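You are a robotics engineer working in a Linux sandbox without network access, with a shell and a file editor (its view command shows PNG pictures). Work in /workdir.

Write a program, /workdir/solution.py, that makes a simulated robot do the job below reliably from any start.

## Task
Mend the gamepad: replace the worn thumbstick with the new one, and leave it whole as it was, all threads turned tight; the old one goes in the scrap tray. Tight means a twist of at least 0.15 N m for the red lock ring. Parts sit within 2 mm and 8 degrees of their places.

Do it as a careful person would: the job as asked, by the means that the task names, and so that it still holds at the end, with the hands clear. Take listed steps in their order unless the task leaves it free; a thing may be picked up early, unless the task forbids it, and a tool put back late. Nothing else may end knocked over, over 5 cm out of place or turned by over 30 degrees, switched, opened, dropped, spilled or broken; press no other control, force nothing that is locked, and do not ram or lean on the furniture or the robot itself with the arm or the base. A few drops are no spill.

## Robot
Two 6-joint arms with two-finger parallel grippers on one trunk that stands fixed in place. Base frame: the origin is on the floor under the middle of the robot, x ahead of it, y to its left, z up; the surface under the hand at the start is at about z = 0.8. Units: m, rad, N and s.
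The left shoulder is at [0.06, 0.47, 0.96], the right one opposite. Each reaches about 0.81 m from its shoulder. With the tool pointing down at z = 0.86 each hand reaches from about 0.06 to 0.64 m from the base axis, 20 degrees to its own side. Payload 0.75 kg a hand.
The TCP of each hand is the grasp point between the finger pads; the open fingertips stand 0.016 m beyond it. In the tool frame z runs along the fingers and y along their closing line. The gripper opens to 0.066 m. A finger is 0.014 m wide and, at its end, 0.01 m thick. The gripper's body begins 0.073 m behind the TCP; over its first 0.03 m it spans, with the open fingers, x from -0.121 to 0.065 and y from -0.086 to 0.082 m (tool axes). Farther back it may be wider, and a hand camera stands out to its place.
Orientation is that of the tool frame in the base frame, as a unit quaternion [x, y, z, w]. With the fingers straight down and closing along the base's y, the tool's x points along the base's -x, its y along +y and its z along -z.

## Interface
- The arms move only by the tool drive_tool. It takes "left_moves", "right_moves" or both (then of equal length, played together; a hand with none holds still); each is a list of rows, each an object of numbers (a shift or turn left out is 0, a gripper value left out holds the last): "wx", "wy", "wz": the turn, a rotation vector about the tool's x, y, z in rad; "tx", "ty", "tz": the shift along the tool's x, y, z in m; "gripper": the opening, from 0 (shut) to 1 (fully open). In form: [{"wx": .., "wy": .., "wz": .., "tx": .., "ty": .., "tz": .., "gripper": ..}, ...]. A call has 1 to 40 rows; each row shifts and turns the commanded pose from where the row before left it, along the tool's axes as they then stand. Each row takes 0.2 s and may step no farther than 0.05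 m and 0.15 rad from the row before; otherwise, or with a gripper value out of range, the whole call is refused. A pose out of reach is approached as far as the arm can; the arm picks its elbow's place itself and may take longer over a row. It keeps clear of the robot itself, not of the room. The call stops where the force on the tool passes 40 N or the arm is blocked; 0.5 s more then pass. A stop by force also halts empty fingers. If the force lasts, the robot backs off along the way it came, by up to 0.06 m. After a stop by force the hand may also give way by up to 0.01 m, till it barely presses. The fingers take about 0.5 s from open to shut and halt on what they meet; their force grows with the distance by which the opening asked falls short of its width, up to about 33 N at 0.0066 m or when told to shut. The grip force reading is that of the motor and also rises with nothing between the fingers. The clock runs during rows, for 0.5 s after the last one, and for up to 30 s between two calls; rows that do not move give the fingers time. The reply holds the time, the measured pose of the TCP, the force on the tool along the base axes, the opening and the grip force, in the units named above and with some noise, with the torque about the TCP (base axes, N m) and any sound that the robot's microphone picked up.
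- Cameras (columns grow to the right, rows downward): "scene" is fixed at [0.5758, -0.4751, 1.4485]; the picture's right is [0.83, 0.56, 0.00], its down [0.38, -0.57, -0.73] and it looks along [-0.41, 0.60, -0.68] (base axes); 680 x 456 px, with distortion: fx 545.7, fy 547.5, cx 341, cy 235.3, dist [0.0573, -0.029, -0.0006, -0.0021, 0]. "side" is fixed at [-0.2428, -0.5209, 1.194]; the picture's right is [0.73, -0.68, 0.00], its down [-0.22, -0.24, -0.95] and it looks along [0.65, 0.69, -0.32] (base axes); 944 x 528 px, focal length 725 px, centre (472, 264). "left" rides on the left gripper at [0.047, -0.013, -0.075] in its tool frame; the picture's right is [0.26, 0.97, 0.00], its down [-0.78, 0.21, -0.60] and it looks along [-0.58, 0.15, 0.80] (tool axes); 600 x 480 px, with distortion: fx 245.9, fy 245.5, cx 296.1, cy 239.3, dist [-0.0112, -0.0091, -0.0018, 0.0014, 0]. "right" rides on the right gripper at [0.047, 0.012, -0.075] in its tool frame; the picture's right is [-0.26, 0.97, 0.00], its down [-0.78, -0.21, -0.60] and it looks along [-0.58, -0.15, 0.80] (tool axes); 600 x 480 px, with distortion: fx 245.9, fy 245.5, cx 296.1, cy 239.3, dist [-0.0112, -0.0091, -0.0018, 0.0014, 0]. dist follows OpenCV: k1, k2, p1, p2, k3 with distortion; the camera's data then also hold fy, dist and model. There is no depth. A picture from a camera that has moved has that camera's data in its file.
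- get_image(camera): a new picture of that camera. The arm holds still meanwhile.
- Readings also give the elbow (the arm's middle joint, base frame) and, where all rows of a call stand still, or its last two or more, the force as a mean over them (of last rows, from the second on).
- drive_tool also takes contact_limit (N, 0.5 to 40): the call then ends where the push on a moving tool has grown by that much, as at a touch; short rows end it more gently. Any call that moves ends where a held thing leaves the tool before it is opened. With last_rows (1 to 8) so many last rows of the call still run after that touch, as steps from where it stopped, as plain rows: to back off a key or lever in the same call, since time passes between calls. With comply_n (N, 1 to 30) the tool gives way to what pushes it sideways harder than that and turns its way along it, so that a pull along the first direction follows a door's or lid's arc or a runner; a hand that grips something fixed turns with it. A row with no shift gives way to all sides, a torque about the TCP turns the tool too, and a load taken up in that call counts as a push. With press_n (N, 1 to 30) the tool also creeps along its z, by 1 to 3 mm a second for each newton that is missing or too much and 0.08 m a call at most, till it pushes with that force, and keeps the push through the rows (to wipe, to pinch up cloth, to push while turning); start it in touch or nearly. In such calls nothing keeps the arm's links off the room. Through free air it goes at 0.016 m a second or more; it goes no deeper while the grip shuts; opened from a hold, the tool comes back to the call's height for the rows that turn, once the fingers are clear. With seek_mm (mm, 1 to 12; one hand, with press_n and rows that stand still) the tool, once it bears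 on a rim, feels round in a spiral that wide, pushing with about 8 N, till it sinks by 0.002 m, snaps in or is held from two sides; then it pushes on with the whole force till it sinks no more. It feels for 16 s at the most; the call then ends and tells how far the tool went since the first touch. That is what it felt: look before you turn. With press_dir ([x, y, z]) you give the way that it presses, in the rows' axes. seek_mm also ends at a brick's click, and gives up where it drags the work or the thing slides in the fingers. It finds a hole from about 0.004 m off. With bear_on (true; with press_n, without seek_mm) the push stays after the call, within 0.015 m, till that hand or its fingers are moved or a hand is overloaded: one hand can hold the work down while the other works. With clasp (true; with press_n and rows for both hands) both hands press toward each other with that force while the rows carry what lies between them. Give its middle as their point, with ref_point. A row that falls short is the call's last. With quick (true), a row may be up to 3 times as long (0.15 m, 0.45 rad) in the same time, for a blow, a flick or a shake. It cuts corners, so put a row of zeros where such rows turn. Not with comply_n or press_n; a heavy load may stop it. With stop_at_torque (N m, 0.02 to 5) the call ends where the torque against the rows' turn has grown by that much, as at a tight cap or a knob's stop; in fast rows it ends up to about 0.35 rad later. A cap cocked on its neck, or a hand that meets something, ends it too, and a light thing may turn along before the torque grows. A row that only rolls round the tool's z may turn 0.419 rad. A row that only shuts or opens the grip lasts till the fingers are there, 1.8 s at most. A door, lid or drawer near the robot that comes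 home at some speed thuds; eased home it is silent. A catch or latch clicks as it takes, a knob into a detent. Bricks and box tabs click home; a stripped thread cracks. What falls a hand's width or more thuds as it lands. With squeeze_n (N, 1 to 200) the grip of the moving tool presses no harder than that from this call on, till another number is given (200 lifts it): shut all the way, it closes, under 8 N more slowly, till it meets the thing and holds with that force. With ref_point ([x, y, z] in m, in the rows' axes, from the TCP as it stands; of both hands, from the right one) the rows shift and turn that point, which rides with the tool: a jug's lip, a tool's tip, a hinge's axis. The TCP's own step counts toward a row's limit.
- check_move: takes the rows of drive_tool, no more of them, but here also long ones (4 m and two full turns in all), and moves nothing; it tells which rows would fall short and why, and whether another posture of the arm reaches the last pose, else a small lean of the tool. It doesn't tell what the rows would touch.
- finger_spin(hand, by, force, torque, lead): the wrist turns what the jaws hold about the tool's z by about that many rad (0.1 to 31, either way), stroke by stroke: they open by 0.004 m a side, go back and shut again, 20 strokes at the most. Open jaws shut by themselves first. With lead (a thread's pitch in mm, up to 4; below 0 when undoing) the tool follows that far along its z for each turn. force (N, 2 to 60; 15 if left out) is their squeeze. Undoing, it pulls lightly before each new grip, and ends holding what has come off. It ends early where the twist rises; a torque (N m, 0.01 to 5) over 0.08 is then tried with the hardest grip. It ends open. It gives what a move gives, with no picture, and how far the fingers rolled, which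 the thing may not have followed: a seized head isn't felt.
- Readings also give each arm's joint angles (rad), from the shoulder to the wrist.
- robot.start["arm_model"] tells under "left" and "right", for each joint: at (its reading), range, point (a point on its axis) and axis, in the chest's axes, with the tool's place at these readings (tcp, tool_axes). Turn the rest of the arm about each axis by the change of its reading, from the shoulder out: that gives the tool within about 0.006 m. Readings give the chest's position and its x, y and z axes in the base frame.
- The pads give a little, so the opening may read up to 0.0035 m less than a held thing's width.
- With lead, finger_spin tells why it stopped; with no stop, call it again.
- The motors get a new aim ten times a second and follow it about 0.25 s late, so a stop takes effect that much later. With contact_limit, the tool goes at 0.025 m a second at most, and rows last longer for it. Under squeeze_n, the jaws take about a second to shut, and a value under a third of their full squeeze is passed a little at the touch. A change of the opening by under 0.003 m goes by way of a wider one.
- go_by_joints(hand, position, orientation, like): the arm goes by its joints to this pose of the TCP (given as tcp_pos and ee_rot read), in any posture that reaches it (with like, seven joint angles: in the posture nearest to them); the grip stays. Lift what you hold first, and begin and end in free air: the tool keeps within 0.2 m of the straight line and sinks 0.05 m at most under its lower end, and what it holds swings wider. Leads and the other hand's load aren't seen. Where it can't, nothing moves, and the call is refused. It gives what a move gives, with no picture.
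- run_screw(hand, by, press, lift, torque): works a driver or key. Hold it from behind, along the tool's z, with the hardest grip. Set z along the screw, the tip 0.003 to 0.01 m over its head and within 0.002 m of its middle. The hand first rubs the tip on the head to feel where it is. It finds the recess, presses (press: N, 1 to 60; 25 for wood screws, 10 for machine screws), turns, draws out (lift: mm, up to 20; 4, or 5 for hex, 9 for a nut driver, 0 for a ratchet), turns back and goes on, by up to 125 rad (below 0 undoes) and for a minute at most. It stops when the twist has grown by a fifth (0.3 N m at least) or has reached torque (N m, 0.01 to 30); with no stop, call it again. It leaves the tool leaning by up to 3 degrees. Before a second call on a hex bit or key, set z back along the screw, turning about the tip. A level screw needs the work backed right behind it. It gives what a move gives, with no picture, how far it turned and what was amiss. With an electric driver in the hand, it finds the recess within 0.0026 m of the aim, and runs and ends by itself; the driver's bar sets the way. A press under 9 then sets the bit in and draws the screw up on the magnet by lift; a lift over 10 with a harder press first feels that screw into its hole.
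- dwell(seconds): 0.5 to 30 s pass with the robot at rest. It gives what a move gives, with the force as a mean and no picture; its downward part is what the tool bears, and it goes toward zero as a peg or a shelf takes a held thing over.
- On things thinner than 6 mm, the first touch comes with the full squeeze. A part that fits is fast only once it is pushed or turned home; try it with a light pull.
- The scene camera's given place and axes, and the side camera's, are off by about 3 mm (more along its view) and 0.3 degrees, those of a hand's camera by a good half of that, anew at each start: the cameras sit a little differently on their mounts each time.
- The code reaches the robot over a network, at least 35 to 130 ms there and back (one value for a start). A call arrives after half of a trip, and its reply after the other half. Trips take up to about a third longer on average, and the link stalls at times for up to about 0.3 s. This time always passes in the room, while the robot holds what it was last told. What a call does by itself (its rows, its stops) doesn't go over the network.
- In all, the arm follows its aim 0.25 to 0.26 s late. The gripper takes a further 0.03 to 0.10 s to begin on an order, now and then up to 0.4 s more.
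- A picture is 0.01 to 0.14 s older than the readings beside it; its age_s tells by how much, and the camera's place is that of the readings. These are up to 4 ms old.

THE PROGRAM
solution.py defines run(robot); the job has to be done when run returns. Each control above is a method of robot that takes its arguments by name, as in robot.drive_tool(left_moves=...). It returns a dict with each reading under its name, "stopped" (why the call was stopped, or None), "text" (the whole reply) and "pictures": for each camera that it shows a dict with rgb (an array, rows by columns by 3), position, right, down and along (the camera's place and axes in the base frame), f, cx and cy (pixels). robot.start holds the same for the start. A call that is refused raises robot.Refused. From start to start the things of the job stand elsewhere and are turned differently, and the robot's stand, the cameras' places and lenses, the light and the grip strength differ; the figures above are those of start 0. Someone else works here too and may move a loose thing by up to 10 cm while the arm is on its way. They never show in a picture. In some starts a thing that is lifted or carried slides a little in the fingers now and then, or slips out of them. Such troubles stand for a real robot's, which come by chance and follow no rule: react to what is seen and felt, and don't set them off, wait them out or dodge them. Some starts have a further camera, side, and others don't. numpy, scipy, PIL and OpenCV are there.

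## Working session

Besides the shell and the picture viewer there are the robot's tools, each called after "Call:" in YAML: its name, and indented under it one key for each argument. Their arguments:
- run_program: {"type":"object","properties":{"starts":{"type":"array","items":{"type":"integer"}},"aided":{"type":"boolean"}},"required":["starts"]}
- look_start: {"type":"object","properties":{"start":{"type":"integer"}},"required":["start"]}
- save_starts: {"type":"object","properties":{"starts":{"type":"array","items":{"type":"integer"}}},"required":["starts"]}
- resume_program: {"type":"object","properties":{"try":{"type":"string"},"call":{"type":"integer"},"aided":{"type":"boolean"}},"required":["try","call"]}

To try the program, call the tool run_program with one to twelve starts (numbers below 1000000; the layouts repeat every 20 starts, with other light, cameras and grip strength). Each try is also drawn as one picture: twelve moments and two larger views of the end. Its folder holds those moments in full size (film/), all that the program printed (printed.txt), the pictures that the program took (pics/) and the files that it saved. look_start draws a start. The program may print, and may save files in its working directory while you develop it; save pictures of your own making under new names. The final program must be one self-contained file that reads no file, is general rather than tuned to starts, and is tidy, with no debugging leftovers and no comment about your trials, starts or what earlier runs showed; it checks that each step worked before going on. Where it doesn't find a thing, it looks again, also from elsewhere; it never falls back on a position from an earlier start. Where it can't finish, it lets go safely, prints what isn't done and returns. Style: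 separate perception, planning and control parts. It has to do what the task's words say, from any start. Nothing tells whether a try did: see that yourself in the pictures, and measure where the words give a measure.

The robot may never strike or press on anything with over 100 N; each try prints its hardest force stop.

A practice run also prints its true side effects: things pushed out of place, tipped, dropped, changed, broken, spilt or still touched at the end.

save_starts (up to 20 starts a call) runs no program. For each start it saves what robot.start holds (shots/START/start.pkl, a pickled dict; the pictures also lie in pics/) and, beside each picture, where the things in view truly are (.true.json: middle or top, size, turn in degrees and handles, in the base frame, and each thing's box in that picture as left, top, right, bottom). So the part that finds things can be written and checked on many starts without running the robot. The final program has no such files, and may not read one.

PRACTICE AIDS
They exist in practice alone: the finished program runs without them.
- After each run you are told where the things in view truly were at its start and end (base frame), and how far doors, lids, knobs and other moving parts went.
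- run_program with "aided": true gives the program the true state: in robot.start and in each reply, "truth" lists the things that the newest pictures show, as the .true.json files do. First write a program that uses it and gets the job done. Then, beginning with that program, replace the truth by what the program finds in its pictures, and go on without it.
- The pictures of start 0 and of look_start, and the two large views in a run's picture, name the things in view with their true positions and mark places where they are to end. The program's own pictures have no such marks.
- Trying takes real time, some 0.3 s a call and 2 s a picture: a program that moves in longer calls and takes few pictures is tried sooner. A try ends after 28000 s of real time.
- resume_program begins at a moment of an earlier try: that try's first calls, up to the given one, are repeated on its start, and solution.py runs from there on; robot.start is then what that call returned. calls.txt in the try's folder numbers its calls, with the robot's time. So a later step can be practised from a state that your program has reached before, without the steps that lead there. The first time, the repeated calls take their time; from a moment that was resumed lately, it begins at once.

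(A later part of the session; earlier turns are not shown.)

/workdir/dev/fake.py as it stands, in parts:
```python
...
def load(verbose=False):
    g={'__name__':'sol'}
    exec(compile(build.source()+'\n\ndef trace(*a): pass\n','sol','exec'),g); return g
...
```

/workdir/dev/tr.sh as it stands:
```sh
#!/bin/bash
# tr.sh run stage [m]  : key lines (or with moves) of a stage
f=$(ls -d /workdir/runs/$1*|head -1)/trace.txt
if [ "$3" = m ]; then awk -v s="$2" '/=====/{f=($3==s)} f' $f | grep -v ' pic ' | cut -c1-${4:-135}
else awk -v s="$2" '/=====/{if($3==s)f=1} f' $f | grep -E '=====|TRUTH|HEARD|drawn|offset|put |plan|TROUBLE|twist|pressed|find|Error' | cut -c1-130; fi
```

View /tmp/a.png

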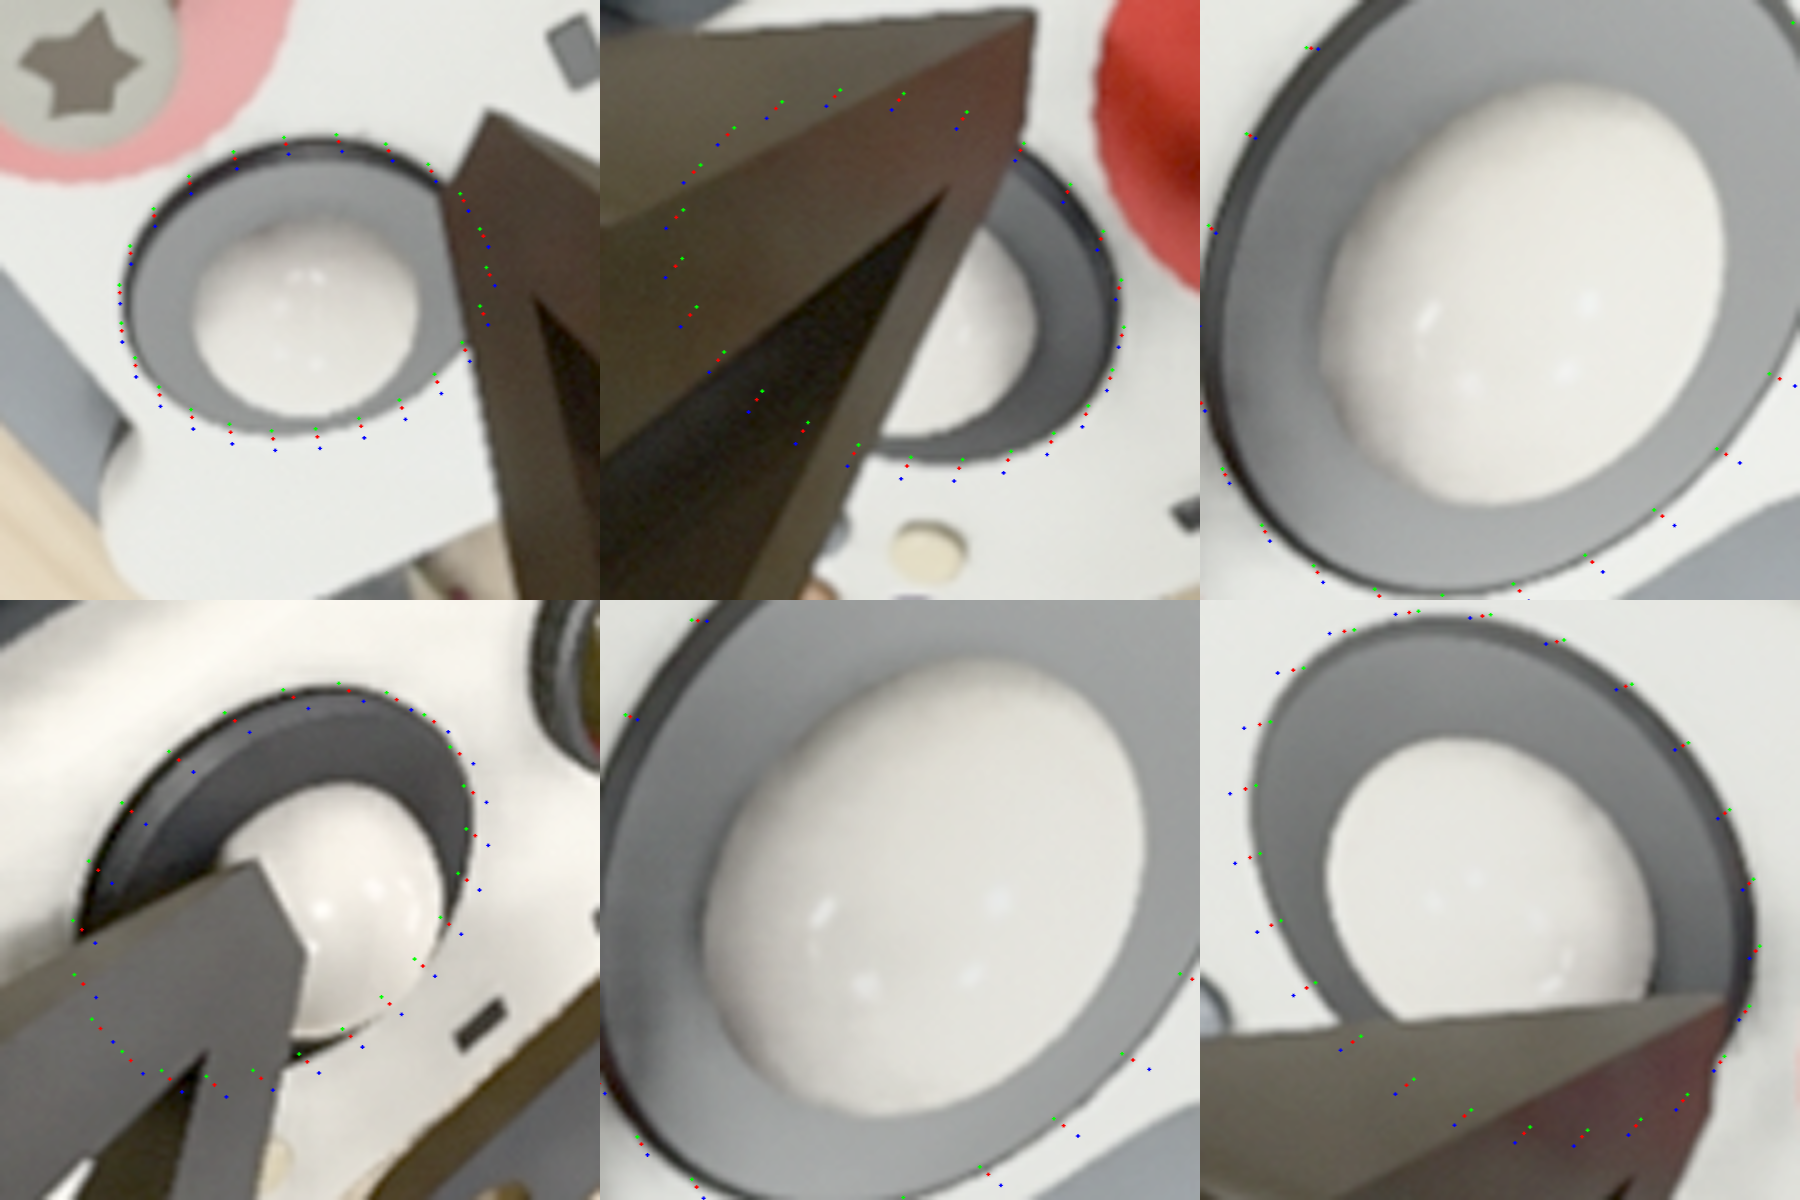

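```bash
cd /workdir; awk '/=====/{f=($3=="plug_stick")} f' runs/034_start0/trace.txt | grep -vE '^[0-9]+    [lr] ' | grep -v ' pic ' | cut -c1-140 | head -90
```

```text
268 ===== plug_stick
268 plan new thumbstick left 0.07 [ 21.4 117.4  31.6] h93.1 s179.5 [-0.5 23.6 58.1] h90.8 s179.7
272   fit new thumbstick 0.05 90 [ 11.6 105.5  -2.9] h-13.6 s9.5 [-10.3 -15.2  -1.4  -1.7  -9.7 -16.6]
272 TROUBLE the new thumbstick is not where it was
282 find new thumbstick 0.71 0.69 [  4.5 220.4  17.9] h-76.8 s84.4
282 plan new thumbstick left 1.20 [  8.6 192.8  34.5] h-80.9 s140.6 [-0.8 40.9 54.5] h-89.4 s135.1
284   fit new thumbstick 0.92 98 [  3.6 231.9   8.8] h-81.1 s88.3 [  7.9   0.8 -12.3  -0.8   3.9  -0.4]
287   fit new thumbstick 0.90 130 [  3.6 231.5   9.8] h-83.7 s89.2 [-1.  -0.   0.3  0.1  0.9 -0. ]
295 TRUTH new thumbstick [  7. 211.  11.] 100.00 90
298   fit new thumbstick 0.85 79 [  4.  230.6  56.7] h-91.0 s89.7 [-0.5  0.  -0.3 -0.1  0.7  0. ]
300   fit new thumbstick 0.85 79 [-2.  27.8 46.3] h-89.0 s0.6 [-0.4  0.3  0.8  0.1  0.2 -0. ]
300   fit gamepad 0.95 350 [-1.3  0.5 -0.5] h0.7 s0.4 [-1.3 -0.7 -1.  -0.5  0.4 -0.1]
304   fit new thumbstick 0.87 76 [-2.1 25.4 30.2] h-89.3 s0.1 [ 0.  -0.1 -0.3 -0.   0.1  0. ]
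304   fit gamepad 0.93 412 [-1.5  0.4 -0.2] h0.7 s0.4 [-0.2 -0.1  0.3  0.   0.1  0. ]
312   fit new thumbstick 0.84 76 [-1.8 25.8 30.5] h-88.7 s1.0 [-0.  0.  0.  0.  0.  0.]
312   fit gamepad 0.92 412 [-1.5  0.5 -0.4] h0.7 s0.4 [ 0.   0.2 -0.2 -0.   0.  -0. ]
316   fit new thumbstick 0.85 76 [-2.  25.5 30.7] h-89.0 s1.1 [-0.   0.   0.   0.  -0.  -0.2]
316   fit gamepad 0.93 411 [-1.5  0.5 -0.4] h0.7 s0.4 [-0.  0.  0.  0. -0.  0.]
318   fit new thumbstick 0.86 76 [-2.4 25.6 30.5] h-88.9 s1.0 [-0.   0.  -0.   0.   0.  -0.1]
318   fit gamepad 0.93 411 [-1.5  0.5 -0.4] h0.7 s0.4 [ 0. -0.  0. -0.  0. -0.]
318 TRUTH new thumbstick [-2. 25. 51.] 91.00 1
338   fit new thumbstick 0.87 69 [ 1.6 23.1 25.8] h-92.5 s11.1 [  3.8   1.2   3.6   2.5 -14.   -2.1]
338   fit gamepad 0.93 446 [-0.2 -0.8 -0.4] h0.3 s0.4 [ 1.3 -1.4 -0.   0.   0.  -0.4]
338 put new thumbstick height 10.27 [ -1.9   2.1 -10.3]
338 TRUTH new thumbstick [ 0. 27. 45.] 91.00 10
342   fit new thumbstick 0.96 69 [-0.3 24.1 30.4] h-89.0 s0.7 [-0.2  0.1 -0.2  0.3  0.6  0.8]
342   fit gamepad 0.93 406 [-0.6 -0.6 -0.3] h0.6 s0.3 [-0.4  0.2  0.1  0.1 -0.   0.3]
344   fit new thumbstick 0.94 69 [-0.9 24.5 30.1] h-89.0 s0.8 [-0.  -0.  -0.2  0.1  0.1 -0.1]
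344   fit gamepad 0.93 405 [-0.7 -0.5 -0.3] h0.6 s0.3 [-0.1  0.2  0.   0.  -0.1  0. ]
352   fit new thumbstick 0.91 69 [-0.7 24.5 31.8] h-89.3 s0.9 [-0.   0.1  0.2  0.1 -0.1 -0.4]
352   fit gamepad 0.93 403 [-0.8 -0.7 -0.3] h0.6 s0.3 [-0.1 -0.3 -0.   0.   0.   0. ]
359   fit new thumbstick 0.92 69 [-2.1 24.  29.8] h-89.1 s1.1 [ 0.  -0.3 -0.1 -0.4 -0.  -0.1]
359   fit gamepad 0.92 408 [-0.8 -0.7 -0.5] h0.6 s0.2 [-0.   0.  -0.2  0.1 -0.  -0. ]
359 TRUTH new thumbstick [-2. 24. 50.] 94.00 2
370   fit new thumbstick 0.89 58 [-0.7 24.2 29.2] h-83.6 s2.3 [ 0.3 -0.9  1.9 -2.5 -3.7  4.2]
370   fit gamepad 0.91 417 [ 0.1 -0.8 -0.6] h0.2 s0.3 [ 0.9 -0.1 -0.  -0.   0.1 -0.4]
370 put new thumbstick height 13.84 [  0.8   1.  -13.8]
370 TRUTH new thumbstick [ 0. 24. 49.] 95.00 3
373   fit new thumbstick 0.90 57 [-0.4 23.9 30.1] h-89.1 s0.3 [ 0.3 -0.1 -0.1 -0.1 -0.4  0.3]
373   fit gamepad 0.91 404 [ 0.2 -0.6 -0.5] h0.1 s0.2 [ 0.1  0.2  0.1  0.1 -0.1 -0.1]
377   fit new thumbstick 0.88 58 [-0.1 24.5 30.3] h-89.3 s0.2 [-0.1 -0.   0.  -0.   0.1  0.1]
377   fit gamepad 0.90 406 [-0.  -0.7 -0.2] h0.1 s0.1 [-0.2 -0.1  0.3  0.  -0.  -0. ]
379   fit new thumbstick 0.90 57 [-0.  24.4 30.4] h-89.4 s0.2 [ 0.  0. -0.  0. -0. -0.]
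379   fit gamepad 0.90 405 [ 0.  -0.7 -0.2] h0.1 s0.2 [ 0.  -0.1 -0.  -0.   0.   0. ]
381   fit new thumbstick 0.90 57 [ 0.  24.4 30.6] h-89.4 s0.2 [ 0.   0.   0.1 -0.  -0.   0. ]
381   fit gamepad 0.90 405 [ 0.  -0.7 -0.2] h0.1 s0.1 [ 0.  0.  0.  0. -0.  0.]
381 TRUTH new thumbstick [ 0. 24. 50.] 89.00 1
388   fit new thumbstick 0.91 55 [ 2.1 22.6 30. ] h-89.3 s1.0 [ 0.2  0.1 -0.   0.2 -0.8  0.4]
388   fit gamepad 0.92 402 [ 0.2 -0.7 -0.4] h0.1 s0.2 [ 0.1 -0.  -0.2 -0.   0.  -0. ]
388 put new thumbstick height 14.44 [ -2.    2.7 -14.4]
388 TRUTH new thumbstick [ 2. 22. 50.] 88.00 2
394   fit new thumbstick 0.91 55 [ 0.1 24.2 30.3] h-90.0 s0.5 [ 0.  -0.1  0.4 -0.4 -0.1 -0.6]
394   fit gamepad 0.90 406 [ 0.3 -0.8 -0.5] h0.1 s0.1 [ 0.1 -0.1 -0.1  0.  -0.   0. ]
396   fit new thumbstick 0.94 54 [ 0.5 24.1 30.5] h-89.5 s0.4 [ 0.   0.   0.1 -0.  -0.1  0.2]
396   fit gamepad 0.91 404 [ 0.2 -0.8 -0.6] h0.1 s0.1 [-0.   0.1 -0.   0.   0.  -0. ]
398   fit new thumbstick 0.96 54 [ 0.4 24.2 30.7] h-89.9 s0.7 [ 0.1  0.  -0.1  0.1 -0.1  0.1]
398   fit gamepad 0.90 405 [ 0.1 -0.5 -0.3] h0.1 s0.1 [-0.2  0.3  0.2 -0.  -0.   0. ]
401   fit new thumbstick 0.94 55 [-0.3 24.4 30.7] h-90.4 s0.7 [-0.2 -0.   0.1 -0.1  0.2 -0.4]
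401   fit gamepad 0.90 403 [-0.1 -0.8 -0.5] h0.1 s0.1 [-0.2 -0.3 -0.2  0.   0.  -0. ]
401 TRUTH new thumbstick [ 0. 24. 50.] 88.00 1
407   fit new thumbstick 0.89 53 [ 0.9 23.6 29.8] h-90.2 s0.9 [ 0.5 -0.  -0.1  0.1 -1.5  0. ]
407   fit gamepad 0.90 409 [ 0.  -0.7 -0.7] h0.1 s0.1 [ 0.1  0.2 -0.2 -0.   0.   0. ]
407 put new thumbstick height 14.56 [ -1.    1.8 -14.6]
407 TRUTH new thumbstick [ 1. 23. 50.] 88.00 2
409   fit new thumbstick 0.92 52 [-0.  24.4 30.5] h-89.7 s0.3 [-0.1 -0.1  0.3 -0.2  0.1 -0. ]
409   fit gamepad 0.89 415 [ 0.2 -0.6 -0.4] h0.1 s0.1 [ 0.2  0.   0.3 -0.  -0.  -0. ]
411   fit new thumbstick 0.93 52 [ 0.  24.4 30.7] h-89.8 s0.3 [-0.  -0.   0.  -0.1  0.  -0.1]
411   fit gamepad 0.88 414 [ 0.2 -0.6 -0.3] h0.1 s0.1 [-0.   0.1  0.1  0.   0.   0. ]
413   fit new thumbstick 0.91 52 [-0.1 24.1 30.5] h-89.8 s0.2 [ 0.   0.  -0.   0.  -0.1  0.1]
413   fit gamepad 0.89 411 [ 0.1 -0.7 -0.5] h0.1 s0.1 [-0.2 -0.1 -0.2 -0.  -0.  -0. ]
415   fit new thumbstick 0.94 53 [-0.2 23.9 30.5] h-89.7 s0.3 [ 0.   0.  -0.2  0.1 -0.   0.1]
415   fit gamepad 0.89 409 [ 0.1 -0.7 -0.6] h0.1 s0.1 [-0. -0. -0. -0.  0. -0.]
415 TRUTH new thumbstick [ 0. 23. 50.] 88.00 1
422   fit new thumbstick 0.94 54 [ 0.7 23.5 30.5] h-89.6 s0.4 [ 0.3 -0.2  0.8 -0.6 -1.2  0.1]
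422   fit gamepad 0.90 415 [ 0.1 -0.4 -0.6] h0.1 s0.1 [ 0.1  0.3  0.   0.1 -0.  -0. ]
422 put new thumbstick height 15.08 [ -0.7   2.1 -15.1]
422 TRUTH new thumbstick [ 1. 23. 49.] 88.00 2
422 TROUBLE the new thumbstick stuck 15 mm over its place
Traceback (most recent call last):
  File "solution.py", line 1807, in run
    try: _run(_L)
         ~~~~^^^^
  File "solution.py", line 1734, in run
    job.run()
    ~~~~~~~^^
  File "solution.py", line 1725, in run
    self.attempt(step, 2)
    ~~~~~~~~~~~~^^^^^^^^^
  File "solution.py", line 1719, in attempt
    raise Trouble("too many tries")
```

```bash
cd /workdir; dev/tr.sh 034_start17 scrap_stick m 140 | tail -62
```

```text
180 ===== scrap_stick
180 plan worn thumbstick right 2.22 [ 0.1 24.6 60.6] h-90.1 s149.8 [ -31.4 -249.    51.6] h-90.2 s149.9
180 hold left [-23.5  72.9  43.3] h-180.0 s132.0
181    l [  7.6 149.3  65.8] h77 l1 err [ 0.4 -0.1  3.3] push0 F [-0.9  0.  -0.4] op66.0 
182    l [-22.8  74.   84.1] h-0 l48 err [ 0.2  1.3 -1. ]  F [ 0.5 -0.2 -1.9] op66.0 
183   fit gamepad 0.91 416 [ 1.9  0.4 -0.8] h-0.2 s0.5 [ 1.5  0.7 -0.7 -0.2  0.   0.2]
184    l [-22.3  73.   85. ] h-0 l48 err [ 0.6  0.3 -0.1] push0 F [ 3.  -1.3 -2.1] op0.0 
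185    l [-20.6  72.6  47.8] h-0 l48 err [ 1.2 -0.8  0.6]  F [ 0.9 -1.3 -1.8] op0.0 
186    l [-20.3  72.4  49.2] h0 l48 err [ 1.5 -0.9  1.4]  F [ 0.  -0.4 -0.1] op0.0 
187    l [-20.5  72.5  47.6] h1 l48 err [ 1.3 -0.8  0.3]  F [ 1.5 -0.7 -0.6] op0.0 
188    l [-21.7  73.   47. ] h0 l48 err [ 0.2 -0.4 -0.6]  F [ 0.2 -1.1 -2.8] op0.0 
189    l [-20.8  72.9  47.1] h1 l48 err [ 1.1 -0.5  2.5] push-0 F [-4.8  6.3  7.8] op0.0 
190    l [-20.8  72.8  47.1] h1 l48 err [ 1.5 -1.6  4.2] push-1 F [-2.2  1.8  8.4] op0.0 
191    l [-20.6  72.9  47.2] h1 l48 err [ 2.  -2.5  5.9] push-2 F [-1.1  0.6 10.2] op0.0 
192    l [-20.6  72.8  47.1] h0 l48 err [ 2.5 -3.6  7.5] push-3 F [-1.8  2.9 12.8] op0.0 
193    l [-21.1  72.5  47.4] h0 l48 err [-0.5 -0.3  0.3] push0 F [ 1.4 -4.  -3.6] op0.0 
194    l [-20.8  73.7  47.1] h-0 l48 err [ 2.7 -3.7  6.6] push-4 F [ 1.4 -4.3  9.3] op0.0 
195    l [-20.9  74.2  47. ] h-1 l47 err [ 4.2 -7.4 13.6] push-8 F [ 3.4 -5.5 12.8] op0.0 
196    l [-21.2  74.5  47.1] h-1 l47 err [  5.5 -11.3  20.5] push-12 F [ 2.3 -6.3 19.4] op0.0 
197    l [-21.2  74.6  47.1] h-1 l47 err [  5.5 -11.2  20.5] push-12 F [ 1.  -7.4 18.4] op0.0 
198    r [ -76.6 -390.5  254. ] h0 l1 err [-1.5  1.3  0.9] push0 F [-0.7  0.  -1.4] op31.9 
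199    r [ 2.2 25.7 93.4] h90 l30 err [ 0.8  0.3 -1.5]  F [-2.4 -3.2 -0.9] op31.9 
200   fit gamepad 0.85 455 [-0.2 -0.2 -2.9] h-1.2 s0.4 [-2.1 -0.6 -2.1 -0.4  0.3 -1. ]
201    r [ 1.5 24.8 77.7] h89 l29 err [ 1.3 -0.4 -1.9]  F [2.3 2.3 0.2] op31.9 
202   fit gamepad 0.84 520 [-0.2 -0.3 -3.2] h-1.2 s0.6 [-0.1 -0.  -0.3 -0.1 -0.1 -0. ]
203    r [-0.3 23.3 66.4] h89 l29 err [-0.3 -2.  -2.8]  F [-3.6 -5.3 -0.7] op31.9 
204    r [ 0.4 25.5 68.2] h89 l29 err [ 0.5  0.3 -1.1]  F [ 2.6  2.6 -1.1] op31.9 
205    r [ 0.5 25.5 67.6] h89 l29 err [0.5 0.2 1.9] push-0 F [-2.4 -2.6  2.2] op31.9 
206    r [ 0.3 25.6 67.1] h89 l29 err [0.3 0.3 2. ] push-0 F [-1.5 -2.2  2.1] op31.9 
207    r [-0.5 23.6 62.6] h90 l29 err [-0.2 -0.6  0. ] push-1 F [ 0.6 -0.5  2.4] op31.9 
208    r [-0.4 27.6 60.9] h90 l29 err [-0.2  2.2  0.8] push-0 F [-4.7 -6.1  2.4] op31.9 
209    r [-2.  26.5 59.4] h90 l28 err [-2.   0.9  1. ] push-0 F [-0.9 -0.9  1.9] op31.9 
210    r [-1.  25.8 57.5] h90 l28 err [-0.9  0.2  0.2] push-0 F [-2.5 -4.4  2.8] op31.9 
211    r [-0.6 25.5 57.5] h90 l28 err [ 0.4 -0.3 -0.1] push0 F [-2.2 -2.7 -1. ] op31.9 
212    r [-0.5 25.6 57.5] h90 l28 err [ 0.4 -0.2 -0.1] push0 F [-2.7 -3.2  0.3] op18.0 
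212 TRUTH worn thumbstick [ 0. 27. 36.] -1.00 0
213    r [-1.1 25.2 58.9] h90 l27 err [-0.9 -1.6 -7.5] push1 F [ 0.8  1.3 -8.4] op18.0 
214   fit worn thumbstick 0.38 72 [-0.5 24.3 13.5] h-2.1 s1.6 [-0.5 -0.4 -0.1 -0.1  0.7 -1.1]
214 TROUBLE the worn thumbstick is not seen between the fingers
215    l [-22.7  81.1  97.9] h-1 l46 err [-1.4  6.5 -9.3]  F [-4.   5.9 -6.7] op0.0 
216    r [  2.9  24.2 110.9] h89 l27 err [  0.8  -3.5 -13.9]  F [-0.1  2.1 -6.1] op18.0 
217   fit worn thumbstick 0.22 134 [ 3.4 23.5 65.5] h-1.8 s1.5 [ 0.  -0.1 -0.2  0.1 -0.1  0.1]
217 TROUBLE the worn thumbstick is not seen between the fingers
Traceback (most recent call last):
  File "solution.py", line 1807, in run
    try: _run(_L)
         ~~~~^^^^
  File "solution.py", line 1734, in run
    job.run()
    ~~~~~~~^^
  File "solution.py", line 1725, in run
    self.attempt(step, 2)
    ~~~~~~~~~~~~^^^^^^^^^
  File "solution.py", line 1719, in attempt
    raise Trouble("too many tries")
<run_path>.Trouble: too many tries
```

```bash
cd /workdir; awk '$1>=298 && $1<=372' runs/034_start0/trace.txt | grep -E '^[0-9]+    [lr] ' | cut -c1-110; ls runs/034_start0/film; grep -c ' pic ' runs/034_start0/trace.txt; ls runs/034_start0/pics | grep png | tail -8
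```

```text
299    l [-2.4 42.8 74.8] h90 l46 err [-1.7  1.5 -2.4]  F [-1.8  0.  -1.5] op19.9 
301    l [-2.4 41.2 58.5] h91 l46 err [-0.6  0.4 -0.5]  F [-0.9  1.3 -1.6] op19.9 
302    l [-2.4 40.7 58.7] h91 l46 err [-0.4  0.1  0.2]  F [-2.6  2.3 -0.6] op19.9 
303    l [-2.1 40.8 58.6] h90 l46 err [-0.2  0.2 -0. ]  F [ 1.1  0.6 -0.8] op19.9 
305    l [-2.4 41.2 58.4] h91 l46 err [-0.4  0.7 -0.7]  F [-0.8  1.  -1.4] op19.9 
306    l [-2.2 39.3 60.7] h90 l46 err [-0.2 -1.1  1. ]  F [ 0.5 -0.5 -0.6] op19.9 
307    l [-3.3 39.8 60. ] h90 l46 err [-1.2 -0.5 -0.7]  F [ 1.5 -1.2 -1.3] op19.9 
308    l [-2.9 40.5 59.7] h91 l46 err [-0.8  0.1 -0.2]  F [-1.3 -1.2 -1.3] op19.9 
309    l [-2.3 40.7 59.5] h91 l46 err [-0.1  0.4 -0.3]  F [-0.5 -0.5 -1.3] op19.9 
310    l [-2.1 40.6 58.4] h91 l45 err [ 0.1  0.4 -1.1]  F [-0.4  0.  -1.7] op19.9 
311    l [-2.  40.5 59.5] h91 l45 err [ 0.3  0.5 -0.3]  F [-1.   0.8 -1.7] op19.9 
313    l [-2.  40.6 59.5] h91 l45 err [ 0.3  0.4 -0.1]  F [-0.1  1.   0. ] op19.9 
314    l [-1.9 40.6 59.6] h90 l45 err [0.4 0.4 0.1]  F [ 0.7  0.3 -0.7] op19.9 
315    l [-2.2 40.2 59.5] h90 l45 err [ 0.1  0.  -0.1]  F [ 2.8 -1.3 -2.1] op19.9 
317    l [-2.5 40.3 59.4] h91 l45 err [-0.2  0.2 -0.4]  F [ 3.3 -1.  -1.2] op19.9 
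319    l [-1.  40.9 57.9] h91 l45 err [1.4 0.9 0.7] push-0 F [-3.5  2.5  4.9] op19.9 
320    l [-0.8 39.9 57.6] h91 l45 err [ 1.6 -0.   2.1] push-0 F [-3.7  4.7  7.5] op19.9 
321    l [-0.7 39.7 57.5] h91 l45 err [ 2.3 -1.2  4.1] push-1 F [0.6 0.5 8. ] op19.9 
322    l [-0.9 40.2 56.9] h90 l45 err [ 2.7 -1.8  5.4] push-2 F [1.9 0.  6.9] op19.9 
323    l [-1.  40.2 56.9] h90 l45 err [1.5 0.4 2.5] push-0 F [-2.6  2.   6.3] op19.9 
324    l [-1.  40.1 56.7] h90 l45 err [ 2.1 -0.8  4. ] push-1 F [2.1 0.7 9.2] op19.9 
325    l [-1.4 40.6 55.8] h89 l44 err [ 2.4 -1.2  5. ] push-2 F [-1.  -0.2  8.7] op20.0 
326    l [-1.6 40.7 55.6] h89 l44 err [1.3 1.1 2.3] push-0 F [-4.2  4.9  8.2] op19.9 
327    l [-1.4 40.6 55.5] h89 l44 err [1.9 0.  4. ] push-1 F [-2.3  2.9  7.4] op20.0 
328    l [-1.1 40.9 54.9] h88 l44 err [ 2.9 -0.6  5.4] push-2 F [-1.   0.4  9.5] op20.0 
329    l [-1.6 41.3 53.1] h87 l43 err [ 3.1 -1.2  5.8] push-3 F [-0.6  2.4 10.5] op20.0 
330    l [-0.5 39.8 53.1] h87 l43 err [2.8 0.8 2.4] push-0 F [-6.3  6.4  9.4] op19.9 
331    l [-0.4 39.9 53.1] h86 l43 err [ 2.8 -0.2  4.2] push-1 F [-1.3 -0.3  9. ] op19.9 
332    l [-0.8 40.8 51.6] h86 l43 err [ 3.1 -0.4  4.4] push-2 F [-0.8  1.4 11.2] op19.9 
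333    l [-0.7 40.5 51.7] h87 l43 err [2.3 1.7 2.5] push-0 F [-4.8  6.9  9.6] op20.0 
334    l [-0.6 40.6 51.5] h88 l43 err [2.9 0.7 3.9] push-1 F [-2.5  3.9 10.9] op19.9 
335    l [-0.6 40.8 51.5] h88 l43 err [ 3.4 -0.2  5.9] push-2 F [ 2.4 -0.8 10.2] op19.9 
336    l [-0.5 40.7 51.4] h88 l43 err [ 4.1 -1.2  7.4] push-3 F [ 1.4  0.3 11.5] op19.9 
337    l [-0.5 40.6 51.5] h89 l43 err [-0.  -0.1  0.1] push0 F [-0.5 -0.4  0.8] op20.0 
339    l [-1.5 37.5 56.7] h94 l33 err [-0.6  0.9 -2.6]  F [-0.8  0.  -1.4] op19.9 
340    l [-0.9 37.7 57. ] h95 l33 err [ 0.1  1.1 -2.3]  F [ 0.7 -0.4 -2.2] op19.9 
341    l [-1.2 36.5 58.9] h94 l33 err [-0.1 -0.1 -0.5]  F [ 2.2 -2.3 -1.6] op19.9 
343    l [-1.7 36.7 58.9] h94 l33 err [-0.   0.2 -0.6]  F [ 3.1 -2.4 -1.3] op19.9 
345    l [-1.7 37.  58.9] h94 l33 err [ 0.1  0.4 -0.6]  F [ 2.3 -1.  -1.5] op19.9 
346    l [-1.3 36.9 60.7] h94 l33 err [0.5 0.2 0.7]  F [ 2.5 -1.8 -0.8] op19.9 
347    l [-2.4 37.  60.5] h94 l33 err [-0.6  0.4 -0.2]  F [ 0.2  0.4 -1.6] op19.9 
348    l [-1.6 37.3 60.6] h94 l33 err [0.2 0.7 0. ]  F [ 0.6  0.7 -1.1] op19.9 
349    l [-1.4 36.9 60.5] h94 l33 err [ 0.5  0.4 -0.1]  F [ 1.8 -1.  -0.3] op19.9 
350    l [-1.4 36.9 60.6] h94 l33 err [0.5 0.4 0.1]  F [-0.3 -0.2 -0.4] op19.9 
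351    l [-1.4 36.8 60.7] h94 l33 err [0.5 0.3 0.1]  F [-0.1 -0.2 -1.1] op19.9 
353    l [-2.1 37.1 58.2] h95 l32 err [-0.1  0.9 -1.6]  F [ 0.2  0.1 -0.4] op19.9 
354    l [-1.8 36.6 58.8] h94 l32 err [ 0.3  0.5 -1. ]  F [ 1.1  0.7 -0.8] op19.9 
355    l [-1.4 36.4 58.9] h95 l32 err [0.6 0.3 0.1]  F [ 0.6  0.2 -2. ] op19.9 
356    l [-2.5 36.5 58.6] h94 l32 err [-0.5  0.4 -0.4]  F [ 1.1 -0.6 -0.6] op19.9 
357    l [-2.7 36.  59. ] h95 l32 err [-0.7 -0.  -0.9]  F [ 1.3 -1.4 -2.1] op19.9 
358    l [-2.2 35.9 59.1] h95 l32 err [-0.1 -0.1  0.1]  F [-1.   1.4 -0.6] op19.9 
360    l [-1.8 35.9 58.3] h95 l32 err [-0.  -0.1  1.6] push-0 F [-5.4  3.5  7.3] op19.9 
361    l [-1.5 35.5 58.3] h95 l32 err [ 0.4 -0.4  2.4] push-0 F [-4.4  5.6  8.7] op19.9 
362    l [-1.4 35.4 58.1] h95 l32 err [ 1.  -1.5  3.8] push-1 F [-3.   2.3  9.7] op19.9 
363    l [-1.4 35.7 57.7] h95 l31 err [ 1.3 -2.2  5.2] push-2 F [-1.8  2.1 10.6] op19.9 
364    l [-1.5 36.1 57. ] h95 l31 err [ 1.8 -2.8  6.3] push-3 F [-1.7  1.1  9.5] op20.0 
365    l [-1.2 35.6 57. ] h95 l31 err [0.9 0.3 2.5] push-0 F [-5.   5.7  8.5] op19.9 
366    l [-1.  35.5 56.9] h95 l31 err [ 1.5 -1.   3.9] push-1 F [-0.8  2.4 11.7] op19.9 
367    l [-0.9 35.6 56.8] h95 l31 err [ 2.  -1.9  5.4] push-2 F [-0.5  3.1 12.5] op19.9 
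368    l [-1.1 35.8 56.5] h95 l31 err [ 2.3 -2.7  6.7] push-3 F [-1.9  1.8 10.8] op19.9 
369    l [-1.  35.7 56.7] h95 l30 err [ 0.1 -0.2  0.1] push0 F [-1.7  2.5  1.6] op19.9 
371    l [-0.5 35.  58.3] h88 l29 err [-0.6 -0.1  0. ]  F [-0.7  0.5  0.3] op19.9 
372    l [-0.4 34.8 58. ] h89 l29 err [-0.4 -0.1 -0.3]  F [-0.2  0.9 -1.8] op19.9 
00_0s.png
01_32s.png
02_76s.png
03_101s.png
04_127s.png
05_161s.png
06_196s.png
07_246s.png
08_314s.png
09_393s.png
10_488s.png
11_602s.png
75
440_left.png
443_left.png
449_left.png
451_left.png
453_left.png
455_left.png
457_left.png
464_left.png
```

View /workdir/runs/034_start0/film.png

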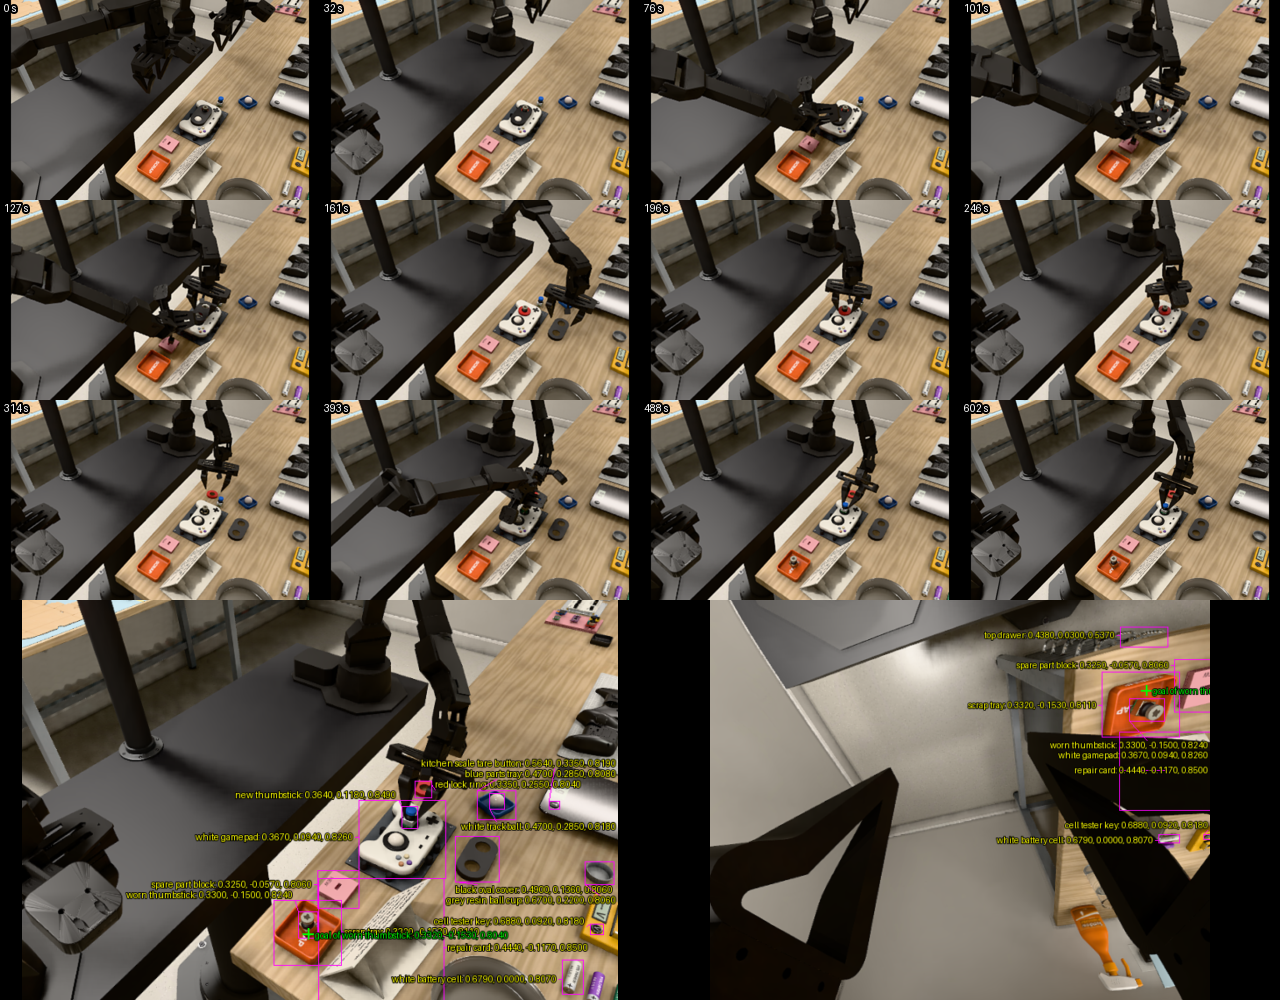

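```bash
cd /workdir; awk '$1>=498' runs/034_start3/trace.txt | grep -v ' pic ' | cut -c1-120 | head -75
```

```text
498   fit cover 0.66 316 [-1.1 -1.2 41.9] h-1.5 s0.6 [-0.  -0.  -0.1  0.   0.   0. ]
498   fit gamepad 0.86 384 [-0.8 -0.4  0.1] h-2.1 s0.2 [0.1 0.2 0.1 0.1 0.  0. ]
499    l [-0.8 -1.4 62.5] h89 l1 err [-0.1  0.2  0. ]  F [ 0.9 -0.4 -0.2] op50.8 
500   fit cover 0.67 315 [-1.1 -1.2 42. ] h-1.6 s0.6 [-0.  0.  0.  0.  0.  0.]
500   fit gamepad 0.86 384 [-0.8 -0.5  0.1] h-2.1 s0.2 [ 0.  -0.1  0.  -0.   0.   0. ]
501    l [-0.8 -1.4 62.6] h89 l1 err [-0.1  0.3  0. ]  F [ 1.3 -1.6 -1.3] op50.8 
502   fit cover 0.67 316 [-1.1 -1.1 42. ] h-1.6 s0.6 [-0. -0. -0. -0.  0. -0.]
502   fit gamepad 0.86 383 [-0.8 -0.4  0. ] h-2.1 s0.2 [-0.   0.  -0.1 -0.  -0.   0. ]
503    l [-0.8 -1.4 62.6] h89 l1 err [-0.1  0.2  0. ]  F [ 0.6 -0.8 -0.1] op50.8 
504   fit cover 0.67 316 [-1.1 -1.1 42.1] h-1.5 s0.6 [-0.  0. -0. -0.  0.  0.]
504   fit gamepad 0.85 387 [-0.8 -0.4  0. ] h-2.1 s0.2 [-0.  0.  0.  0.  0.  0.]
504 TRUTH cover [ 0. -1. 47.] -2.00 0
505    l [-0.7 -1.6 60. ] h89 l1 err [ 0.   0.1 -0.1] push-0 F [-3.1  1.6  1.4] op50.8 
506    l [-1.1 -1.4 56.2] h89 l1 err [-0.4  0.3 -1.3] push-0 F [-4.7  4.7  1.4] op50.8 
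507 HEARD snap
507    l [-0.7 -1.5 52.3] h90 l1 err [-0.1  0.2 -1.4] push-0 F [-7.2  6.   1.7] op50.8 
508    l [-0.5 -1.2 52.2] h90 l1 err [ 0.3  0.3 -0.1] push0 F [-3.6  3.2 -0.5] op50.8 
509   fit cover 0.64 380 [-0.8 -0.9 31.6] h-0.5 s0.8 [-0.  -0.  -0.1  0.2  0.4 -0.1]
509   fit gamepad 0.83 409 [-1.  -0.9  0.4] h-1.9 s0.3 [-0.1 -0.4  0.4 -0.   0.4  0.1]
509 put cover height 0.10 [ 0.   0.  -0.1]
509 TRUTH cover [ 0. -1. 37.] -1.00 1
510 HEARD pop
510    l [-0.3 -1.5 52.4] h90 l1 err [0.5 0.1 0.1] push0 F [-2.5  1.8 -0.7] op63.4 
511    l [-0.5 -1.7 77.1] h90 l1 err [-0.2 -0.3  2.8]  F [ 0.2 -0.2 -0.4] op63.4 
512   fit gamepad 0.89 407 [-0.5 -0.8  0. ] h-1.8 s0.2 [ 0.4  0.  -0.4 -0.  -0.4  0.1]
512   fit cover 0.68 354 [-0.8 -0.9 30.9] h-0.7 s0.8 [-0.2 -0.  -0.3  0.2  0.4 -0.3]
512 offset 0.09 -0.20 0.02
512 TRUTH cover [ 0. -1. 37.] -1.00 0
513    l [-0.4 -1.8 77.2] h91 l1 err [0.1 0.8 0. ]  F [ 1.9  0.9 -0.3] op63.4 
514    l [-0.4 -1.9 77.3] h91 l1 err [0.1 0.7 0.1] push0 F [ 1.2  0.2 -1.2] op66.0 
515    l [-1.1  6.5 77. ] h88 l0 err [-0.6  1.9 -0.9]  F [-1.7  2.7 -1.6] op66.0 
516   fit gamepad 0.86 409 [-0.6 -0.7  0. ] h-1.8 s0.2 [-0.1  0.1 -0.   0.  -0.  -0. ]
516   fit cover 0.67 392 [-0.9 -0.8 30.8] h-0.7 s1.1 [ 0.1 -0.  -0.1  0.4  0.1  0.1]
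516 offset 0.10 -0.35 0.02
516 TRUTH cover [ 0. -1. 37.] -1.00 0
517    l [-1.3  5.2 77.4] h88 l0 err [-0.9  0.6 -0.5] push0 F [-2.6  1.5 -2. ] op0.2 
518    l [-1.7  5.3 61.2] h88 l0 err [-1.2  0.6 -1.5]  F [-0.4  0.2 -1.1] op0.2 
519    l [-0.8  4.  61.9] h89 l0 err [-0.2 -0.7 -0.7]  F [ 0.4 -0.5 -2.3] op0.2 
520    l [-0.7  4.2 62. ] h89 l0 err [-0.1 -0.5  0.1]  F [ 0.9 -1.1 -0.6] op0.2 
521    l [-0.4  4.1 61.1] h89 l0 err [ 0.2 -0.6  1.6] push-0 F [0.5 0.2 3.1] op0.2 
522    l [-0.9  3.6 59. ] h89 l0 err [-0.3 -1.1  0.3] push-0 F [-0.5  0.2  2.1] op0.2 
523 HEARD snap
523    l [-0.7  3.9 58.2] h89 l1 err [-0.1 -0.8  1.5] push-0 F [ 0.5 -0.8  6.3] op0.2 
524    l [-0.6  4.  58.2] h89 l1 err [-0.  -0.7  1.5] push-0 F [-4.5  4.2  4.3] op0.2 
525    l [-0.5  4.  58.2] h89 l1 err [ 0.5 -1.1  2.6] push-1 F [ 2.4 -1.5  9. ] op0.2 
526    l [-0.5  4.  58.1] h90 l1 err [ 1.1 -1.3  3.5] push-2 F [ 2.4 -1.7  8.3] op0.2 
527    l [-0.4  4.2 58.2] h90 l1 err [ 1.7 -1.5  4.7] push-3 F [-0.1 -0.2  9.5] op0.2 
528    l [-0.4  4.1 58.3] h91 l1 err [ 0.  -0.1  0.1] push0 F [ 2.4 -2.4  0.2] op0.2 
528 pressed 0.10 0.31 0.02
529    l [-0.4  3.8 78.8] h91 l2 err [ 0.  -0.3  0.5]  F [-0.2 -0.5 -0.5] op0.2 
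530    l [-0.3  3.7 78.8] h91 l2 err [ 0.1 -0.4  0.5] push0 F [ 0.3  0.3 -0.5] op65.9 
531   fit gamepad 0.88 411 [-0.9 -0.5  0.1] h-1.7 s0.2 [-0.3  0.2  0.  -0.   0.   0.1]
531   fit cover 0.66 375 [-1.1 -0.5 30.9] h-0.6 s1.0 [ 0.   0.  -0.5 -0.1  0.  -0. ]
531 offset 0.05 -0.22 0.02
531 TRUTH cover [ 0.  0. 37.] -1.00 0
532    l [-0.1  3.6 79. ] h91 l2 err [ 0.2  0.6 -0. ]  F [-1.9  2.3 -1.4] op65.9 
532 ===== end
533    l [-180.5  201.5  246.5] h0 l1 err [-6.7 -2.3 -0.3]  F [-0.9  1.  -0.2] op65.9 
```

```bash
cd /workdir; awk '$1>=316 && $1<=343' runs/034_start3/trace.txt | grep -v ' pic ' | cut -c1-120; python - <<'E'
import json,glob
for i in range(20):
    f=glob.glob(f'/workdir/shots/{i}/pics/*scene.true.json')[0]
    T={t['name']:t for t in (lambda d: d if isinstance(d,list) else d.get('things',d))(json.load(open(f)))}
    n=T.get('new thumbstick'); p=T['white gamepad']
    print(i,n and (n['yaw'],n['tilt']),p['yaw'],end=' | ')
E
```

```text
316    l [ 0.2 34.3 53.7] h91 l12 err [ 1.9 -0.3  3.4] push-1 F [ 1.9 -0.5  7.7] op19.9 
317    l [ 0.  34.3 53.5] h90 l12 err [ 2.2 -0.9  4.4] push-2 F [ 3.8 -0.7  8.8] op19.9 
318    l [-0.1 34.5 53.6] h90 l12 err [ 2.6 -1.3  5.7] push-3 F [-0.1  0.6 10.1] op19.9 
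319    l [-0.2 34.5 53.8] h90 l12 err [-0.  -0.   0.2] push0 F [ 0.   0.  -0.8] op19.8 
320   fit new thumbstick 0.90 72 [-1.  25.5 23.1] h0.5 s2.6 [-0.7  1.2  1.1  2.4  1.4  0.7]
320   fit gamepad 0.88 464 [-0.8 -0.3 -0.3] h0.4 s0.4 [ 0.3  0.7 -0.1  0.   0.1  0.7]
320 put new thumbstick height 7.41 [-0.2  0.1 -7.4]
320 TRUTH new thumbstick [ 0. 25. 43.] 179.00 2
321    l [-0.1 34.2 54. ] h90 l12 err [ 0.  -0.3  0.4] push0 F [-0.5  0.6 -1.5] op33.0 
322    l [ 1.1 33.  87. ] h90 l13 err [ 1.3 -1.2  3. ]  F [ 2.2 -0.5 -0.7] op33.0 
323   fit gamepad 0.92 510 [-0.4 -0.4 -0.4] h0.4 s0.6 [ 0.4 -0.1 -0.1 -0.  -0.2 -0. ]
323   fit new thumbstick 0.88 94 [ 0.2 24.9 23.9] h-1.4 s1.6 [ 0.9 -0.6  0.9 -0.7 -1.3 -1.9]
323 offset 1.74 8.29 0.03
323 TRUTH new thumbstick [ 0. 25. 43.] 179.00 2
324    l [ 0.2 33.  86.9] h90 l13 err [-0.4  0.9 -0.3]  F [-1.2  0.9 -1.4] op33.0 
325    l [ 0.1 32.7 87.1] h90 l13 err [-0.5  0.6 -0.1] push0 F [-0.7  1.1 -2.2] op65.7 
326    l [-0.9 26.6 98.8] h90 l0 err [-0.9 -0.7 -1.1]  F [ 1.7 -2.1 -0.5] op65.7 
327   fit gamepad 0.95 535 [-0.7 -0.2 -0.5] h0.3 s0.5 [-0.3  0.1 -0.1  0.1  0.1 -0.1]
327   fit new thumbstick 0.92 74 [-0.7 25.8 23. ] h-4.1 s3.7 [-0.7  0.8 -0.9  1.9  1.2 -2.7]
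327 offset 1.43 7.37 0.06
327 TRUTH new thumbstick [ 0. 25. 43.] 179.00 2
328    l [-0.9 26.6 99. ] h90 l0 err [-0.8 -0.7 -0.9] push0 F [ 0.7  0.9 -2.5] op0.0 
329    l [-1.4 27.3 83.6] h90 l0 err [-1.3  0.5 -0.3]  F [ 0.3  0.  -0.5] op0.0 
330    l [ 0.6 25.9 84.2] h90 l1 err [ 0.8 -0.9  0.7]  F [ 2.1 -2.7 -1.6] op0.0 
331    l [-1.5 27.3 84.3] h90 l0 err [-1.3  0.5  0. ]  F [-4.3  2.5 -2.3] op0.0 
332    l [ 0.  26.  84.5] h90 l0 err [ 0.3 -0.8  0.3]  F [ 2.1 -1.3 -1.3] op0.0 
333    l [-0.5 26.4 84.1] h90 l0 err [-0.2 -0.4 -0.4]  F [ 3.8 -2.5 -0.8] op0.0 
334    l [ 0.2 25.7 82.4] h90 l1 err [ 0.4 -1.2  0.8] push-0 F [-1.6  1.5  2.3] op0.0 
335    l [-1.5 27.1 79. ] h90 l0 err [-1.4  0.3 -1. ] push-0 F [-2.9  1.9  1.4] op0.0 
336    l [-1.3 27.  77.8] h90 l1 err [-1.1  0.2 -0.1] push-0 F [-7.1  4.8  3.4] op0.0 
337    l [-0.8 26.7 77.9] h90 l0 err [ 0.5 -0.2  0.1] push0 F [ 2.2 -1.8 -0.6] op0.0 
338    l [-1.9 26.4 75.7] h91 l0 err [ 0.4 -1.2  1.9] push-4 F [0.5 1.9 6.5] op0.0 
339 HEARD snap
339    l [-2.6 27.  72.1] h90 l1 err [ 1.9 -1.5  4.5] push-8 F [ 0.4 -1.   7.6] op0.0 
339 pressed 1.41 0.61 0.06
340    l [-1.9 25.7 94.5] h90 l1 err [ 0.7 -1.3  2.4]  F [ 5.1 -3.4  0.7] op0.0 
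341    l [-1.6 25.6 93.4] h90 l1 err [ 0.9 -1.4  1.3] push0 F [ 5.4 -3.3 -0.6] op65.9 
342   fit gamepad 0.94 568 [-0.9 -0.2 -0.3] h0.4 s0.5 [-0.1  0.1  0.2 -0.   0.   0.1]
342   fit new thumbstick 0.90 68 [-1.  26.5 16.3] h-0.1 s2.4 [-0.2  0.7 -0.1 -1.3 -1.8  4. ]
342 offset 0.01 0.57 0.04
342 TRUTH new thumbstick [-1. 26. 36.] 179.00 1
343    l [-1.7 25.7 93.5] h90 l1 err [0.2 0.8 0. ]  F [-1.2  1.  -1.6] op65.9 
343 ===== screw_ring
343 plan lock ring left 0.04 [-29.1 147.6  18.2] h-56.9 s179.5 [-1.5 25.7 55.2] h-89.6 s179.5
0 (3.0, 0) -90.0 | 1 (-125.0, 0) -90.0 | 2 (124.0, 90) -90.0 | 3 (93.0, 0) -90.0 | 4 (-45.0, 0) -90.0 | 5 (-165.0, 0) -90.0 | 6 (-87.0, 0) -90.0 | 7 (49.0, 0) -90.0 | 8 (-80.0, 0) -90.0 | 9 (54.0, 0) -90.0 | 10 (125.0, 0) -90.0 | 11 (-82.0, 0) -90.0 | 12 (134.0, 0) -90.0 | 13 (174.0, 0) -90.0 | 14 (32.0, 0) -90.0 | 15 (56.0, 0) -90.0 | 16 (-23.0, 90) -90.0 | 17 (47.0, 0) -90.0 | 18 (-73.0, 0) -90.0 | 19 (-167.0, 56) -90.0 | 
```

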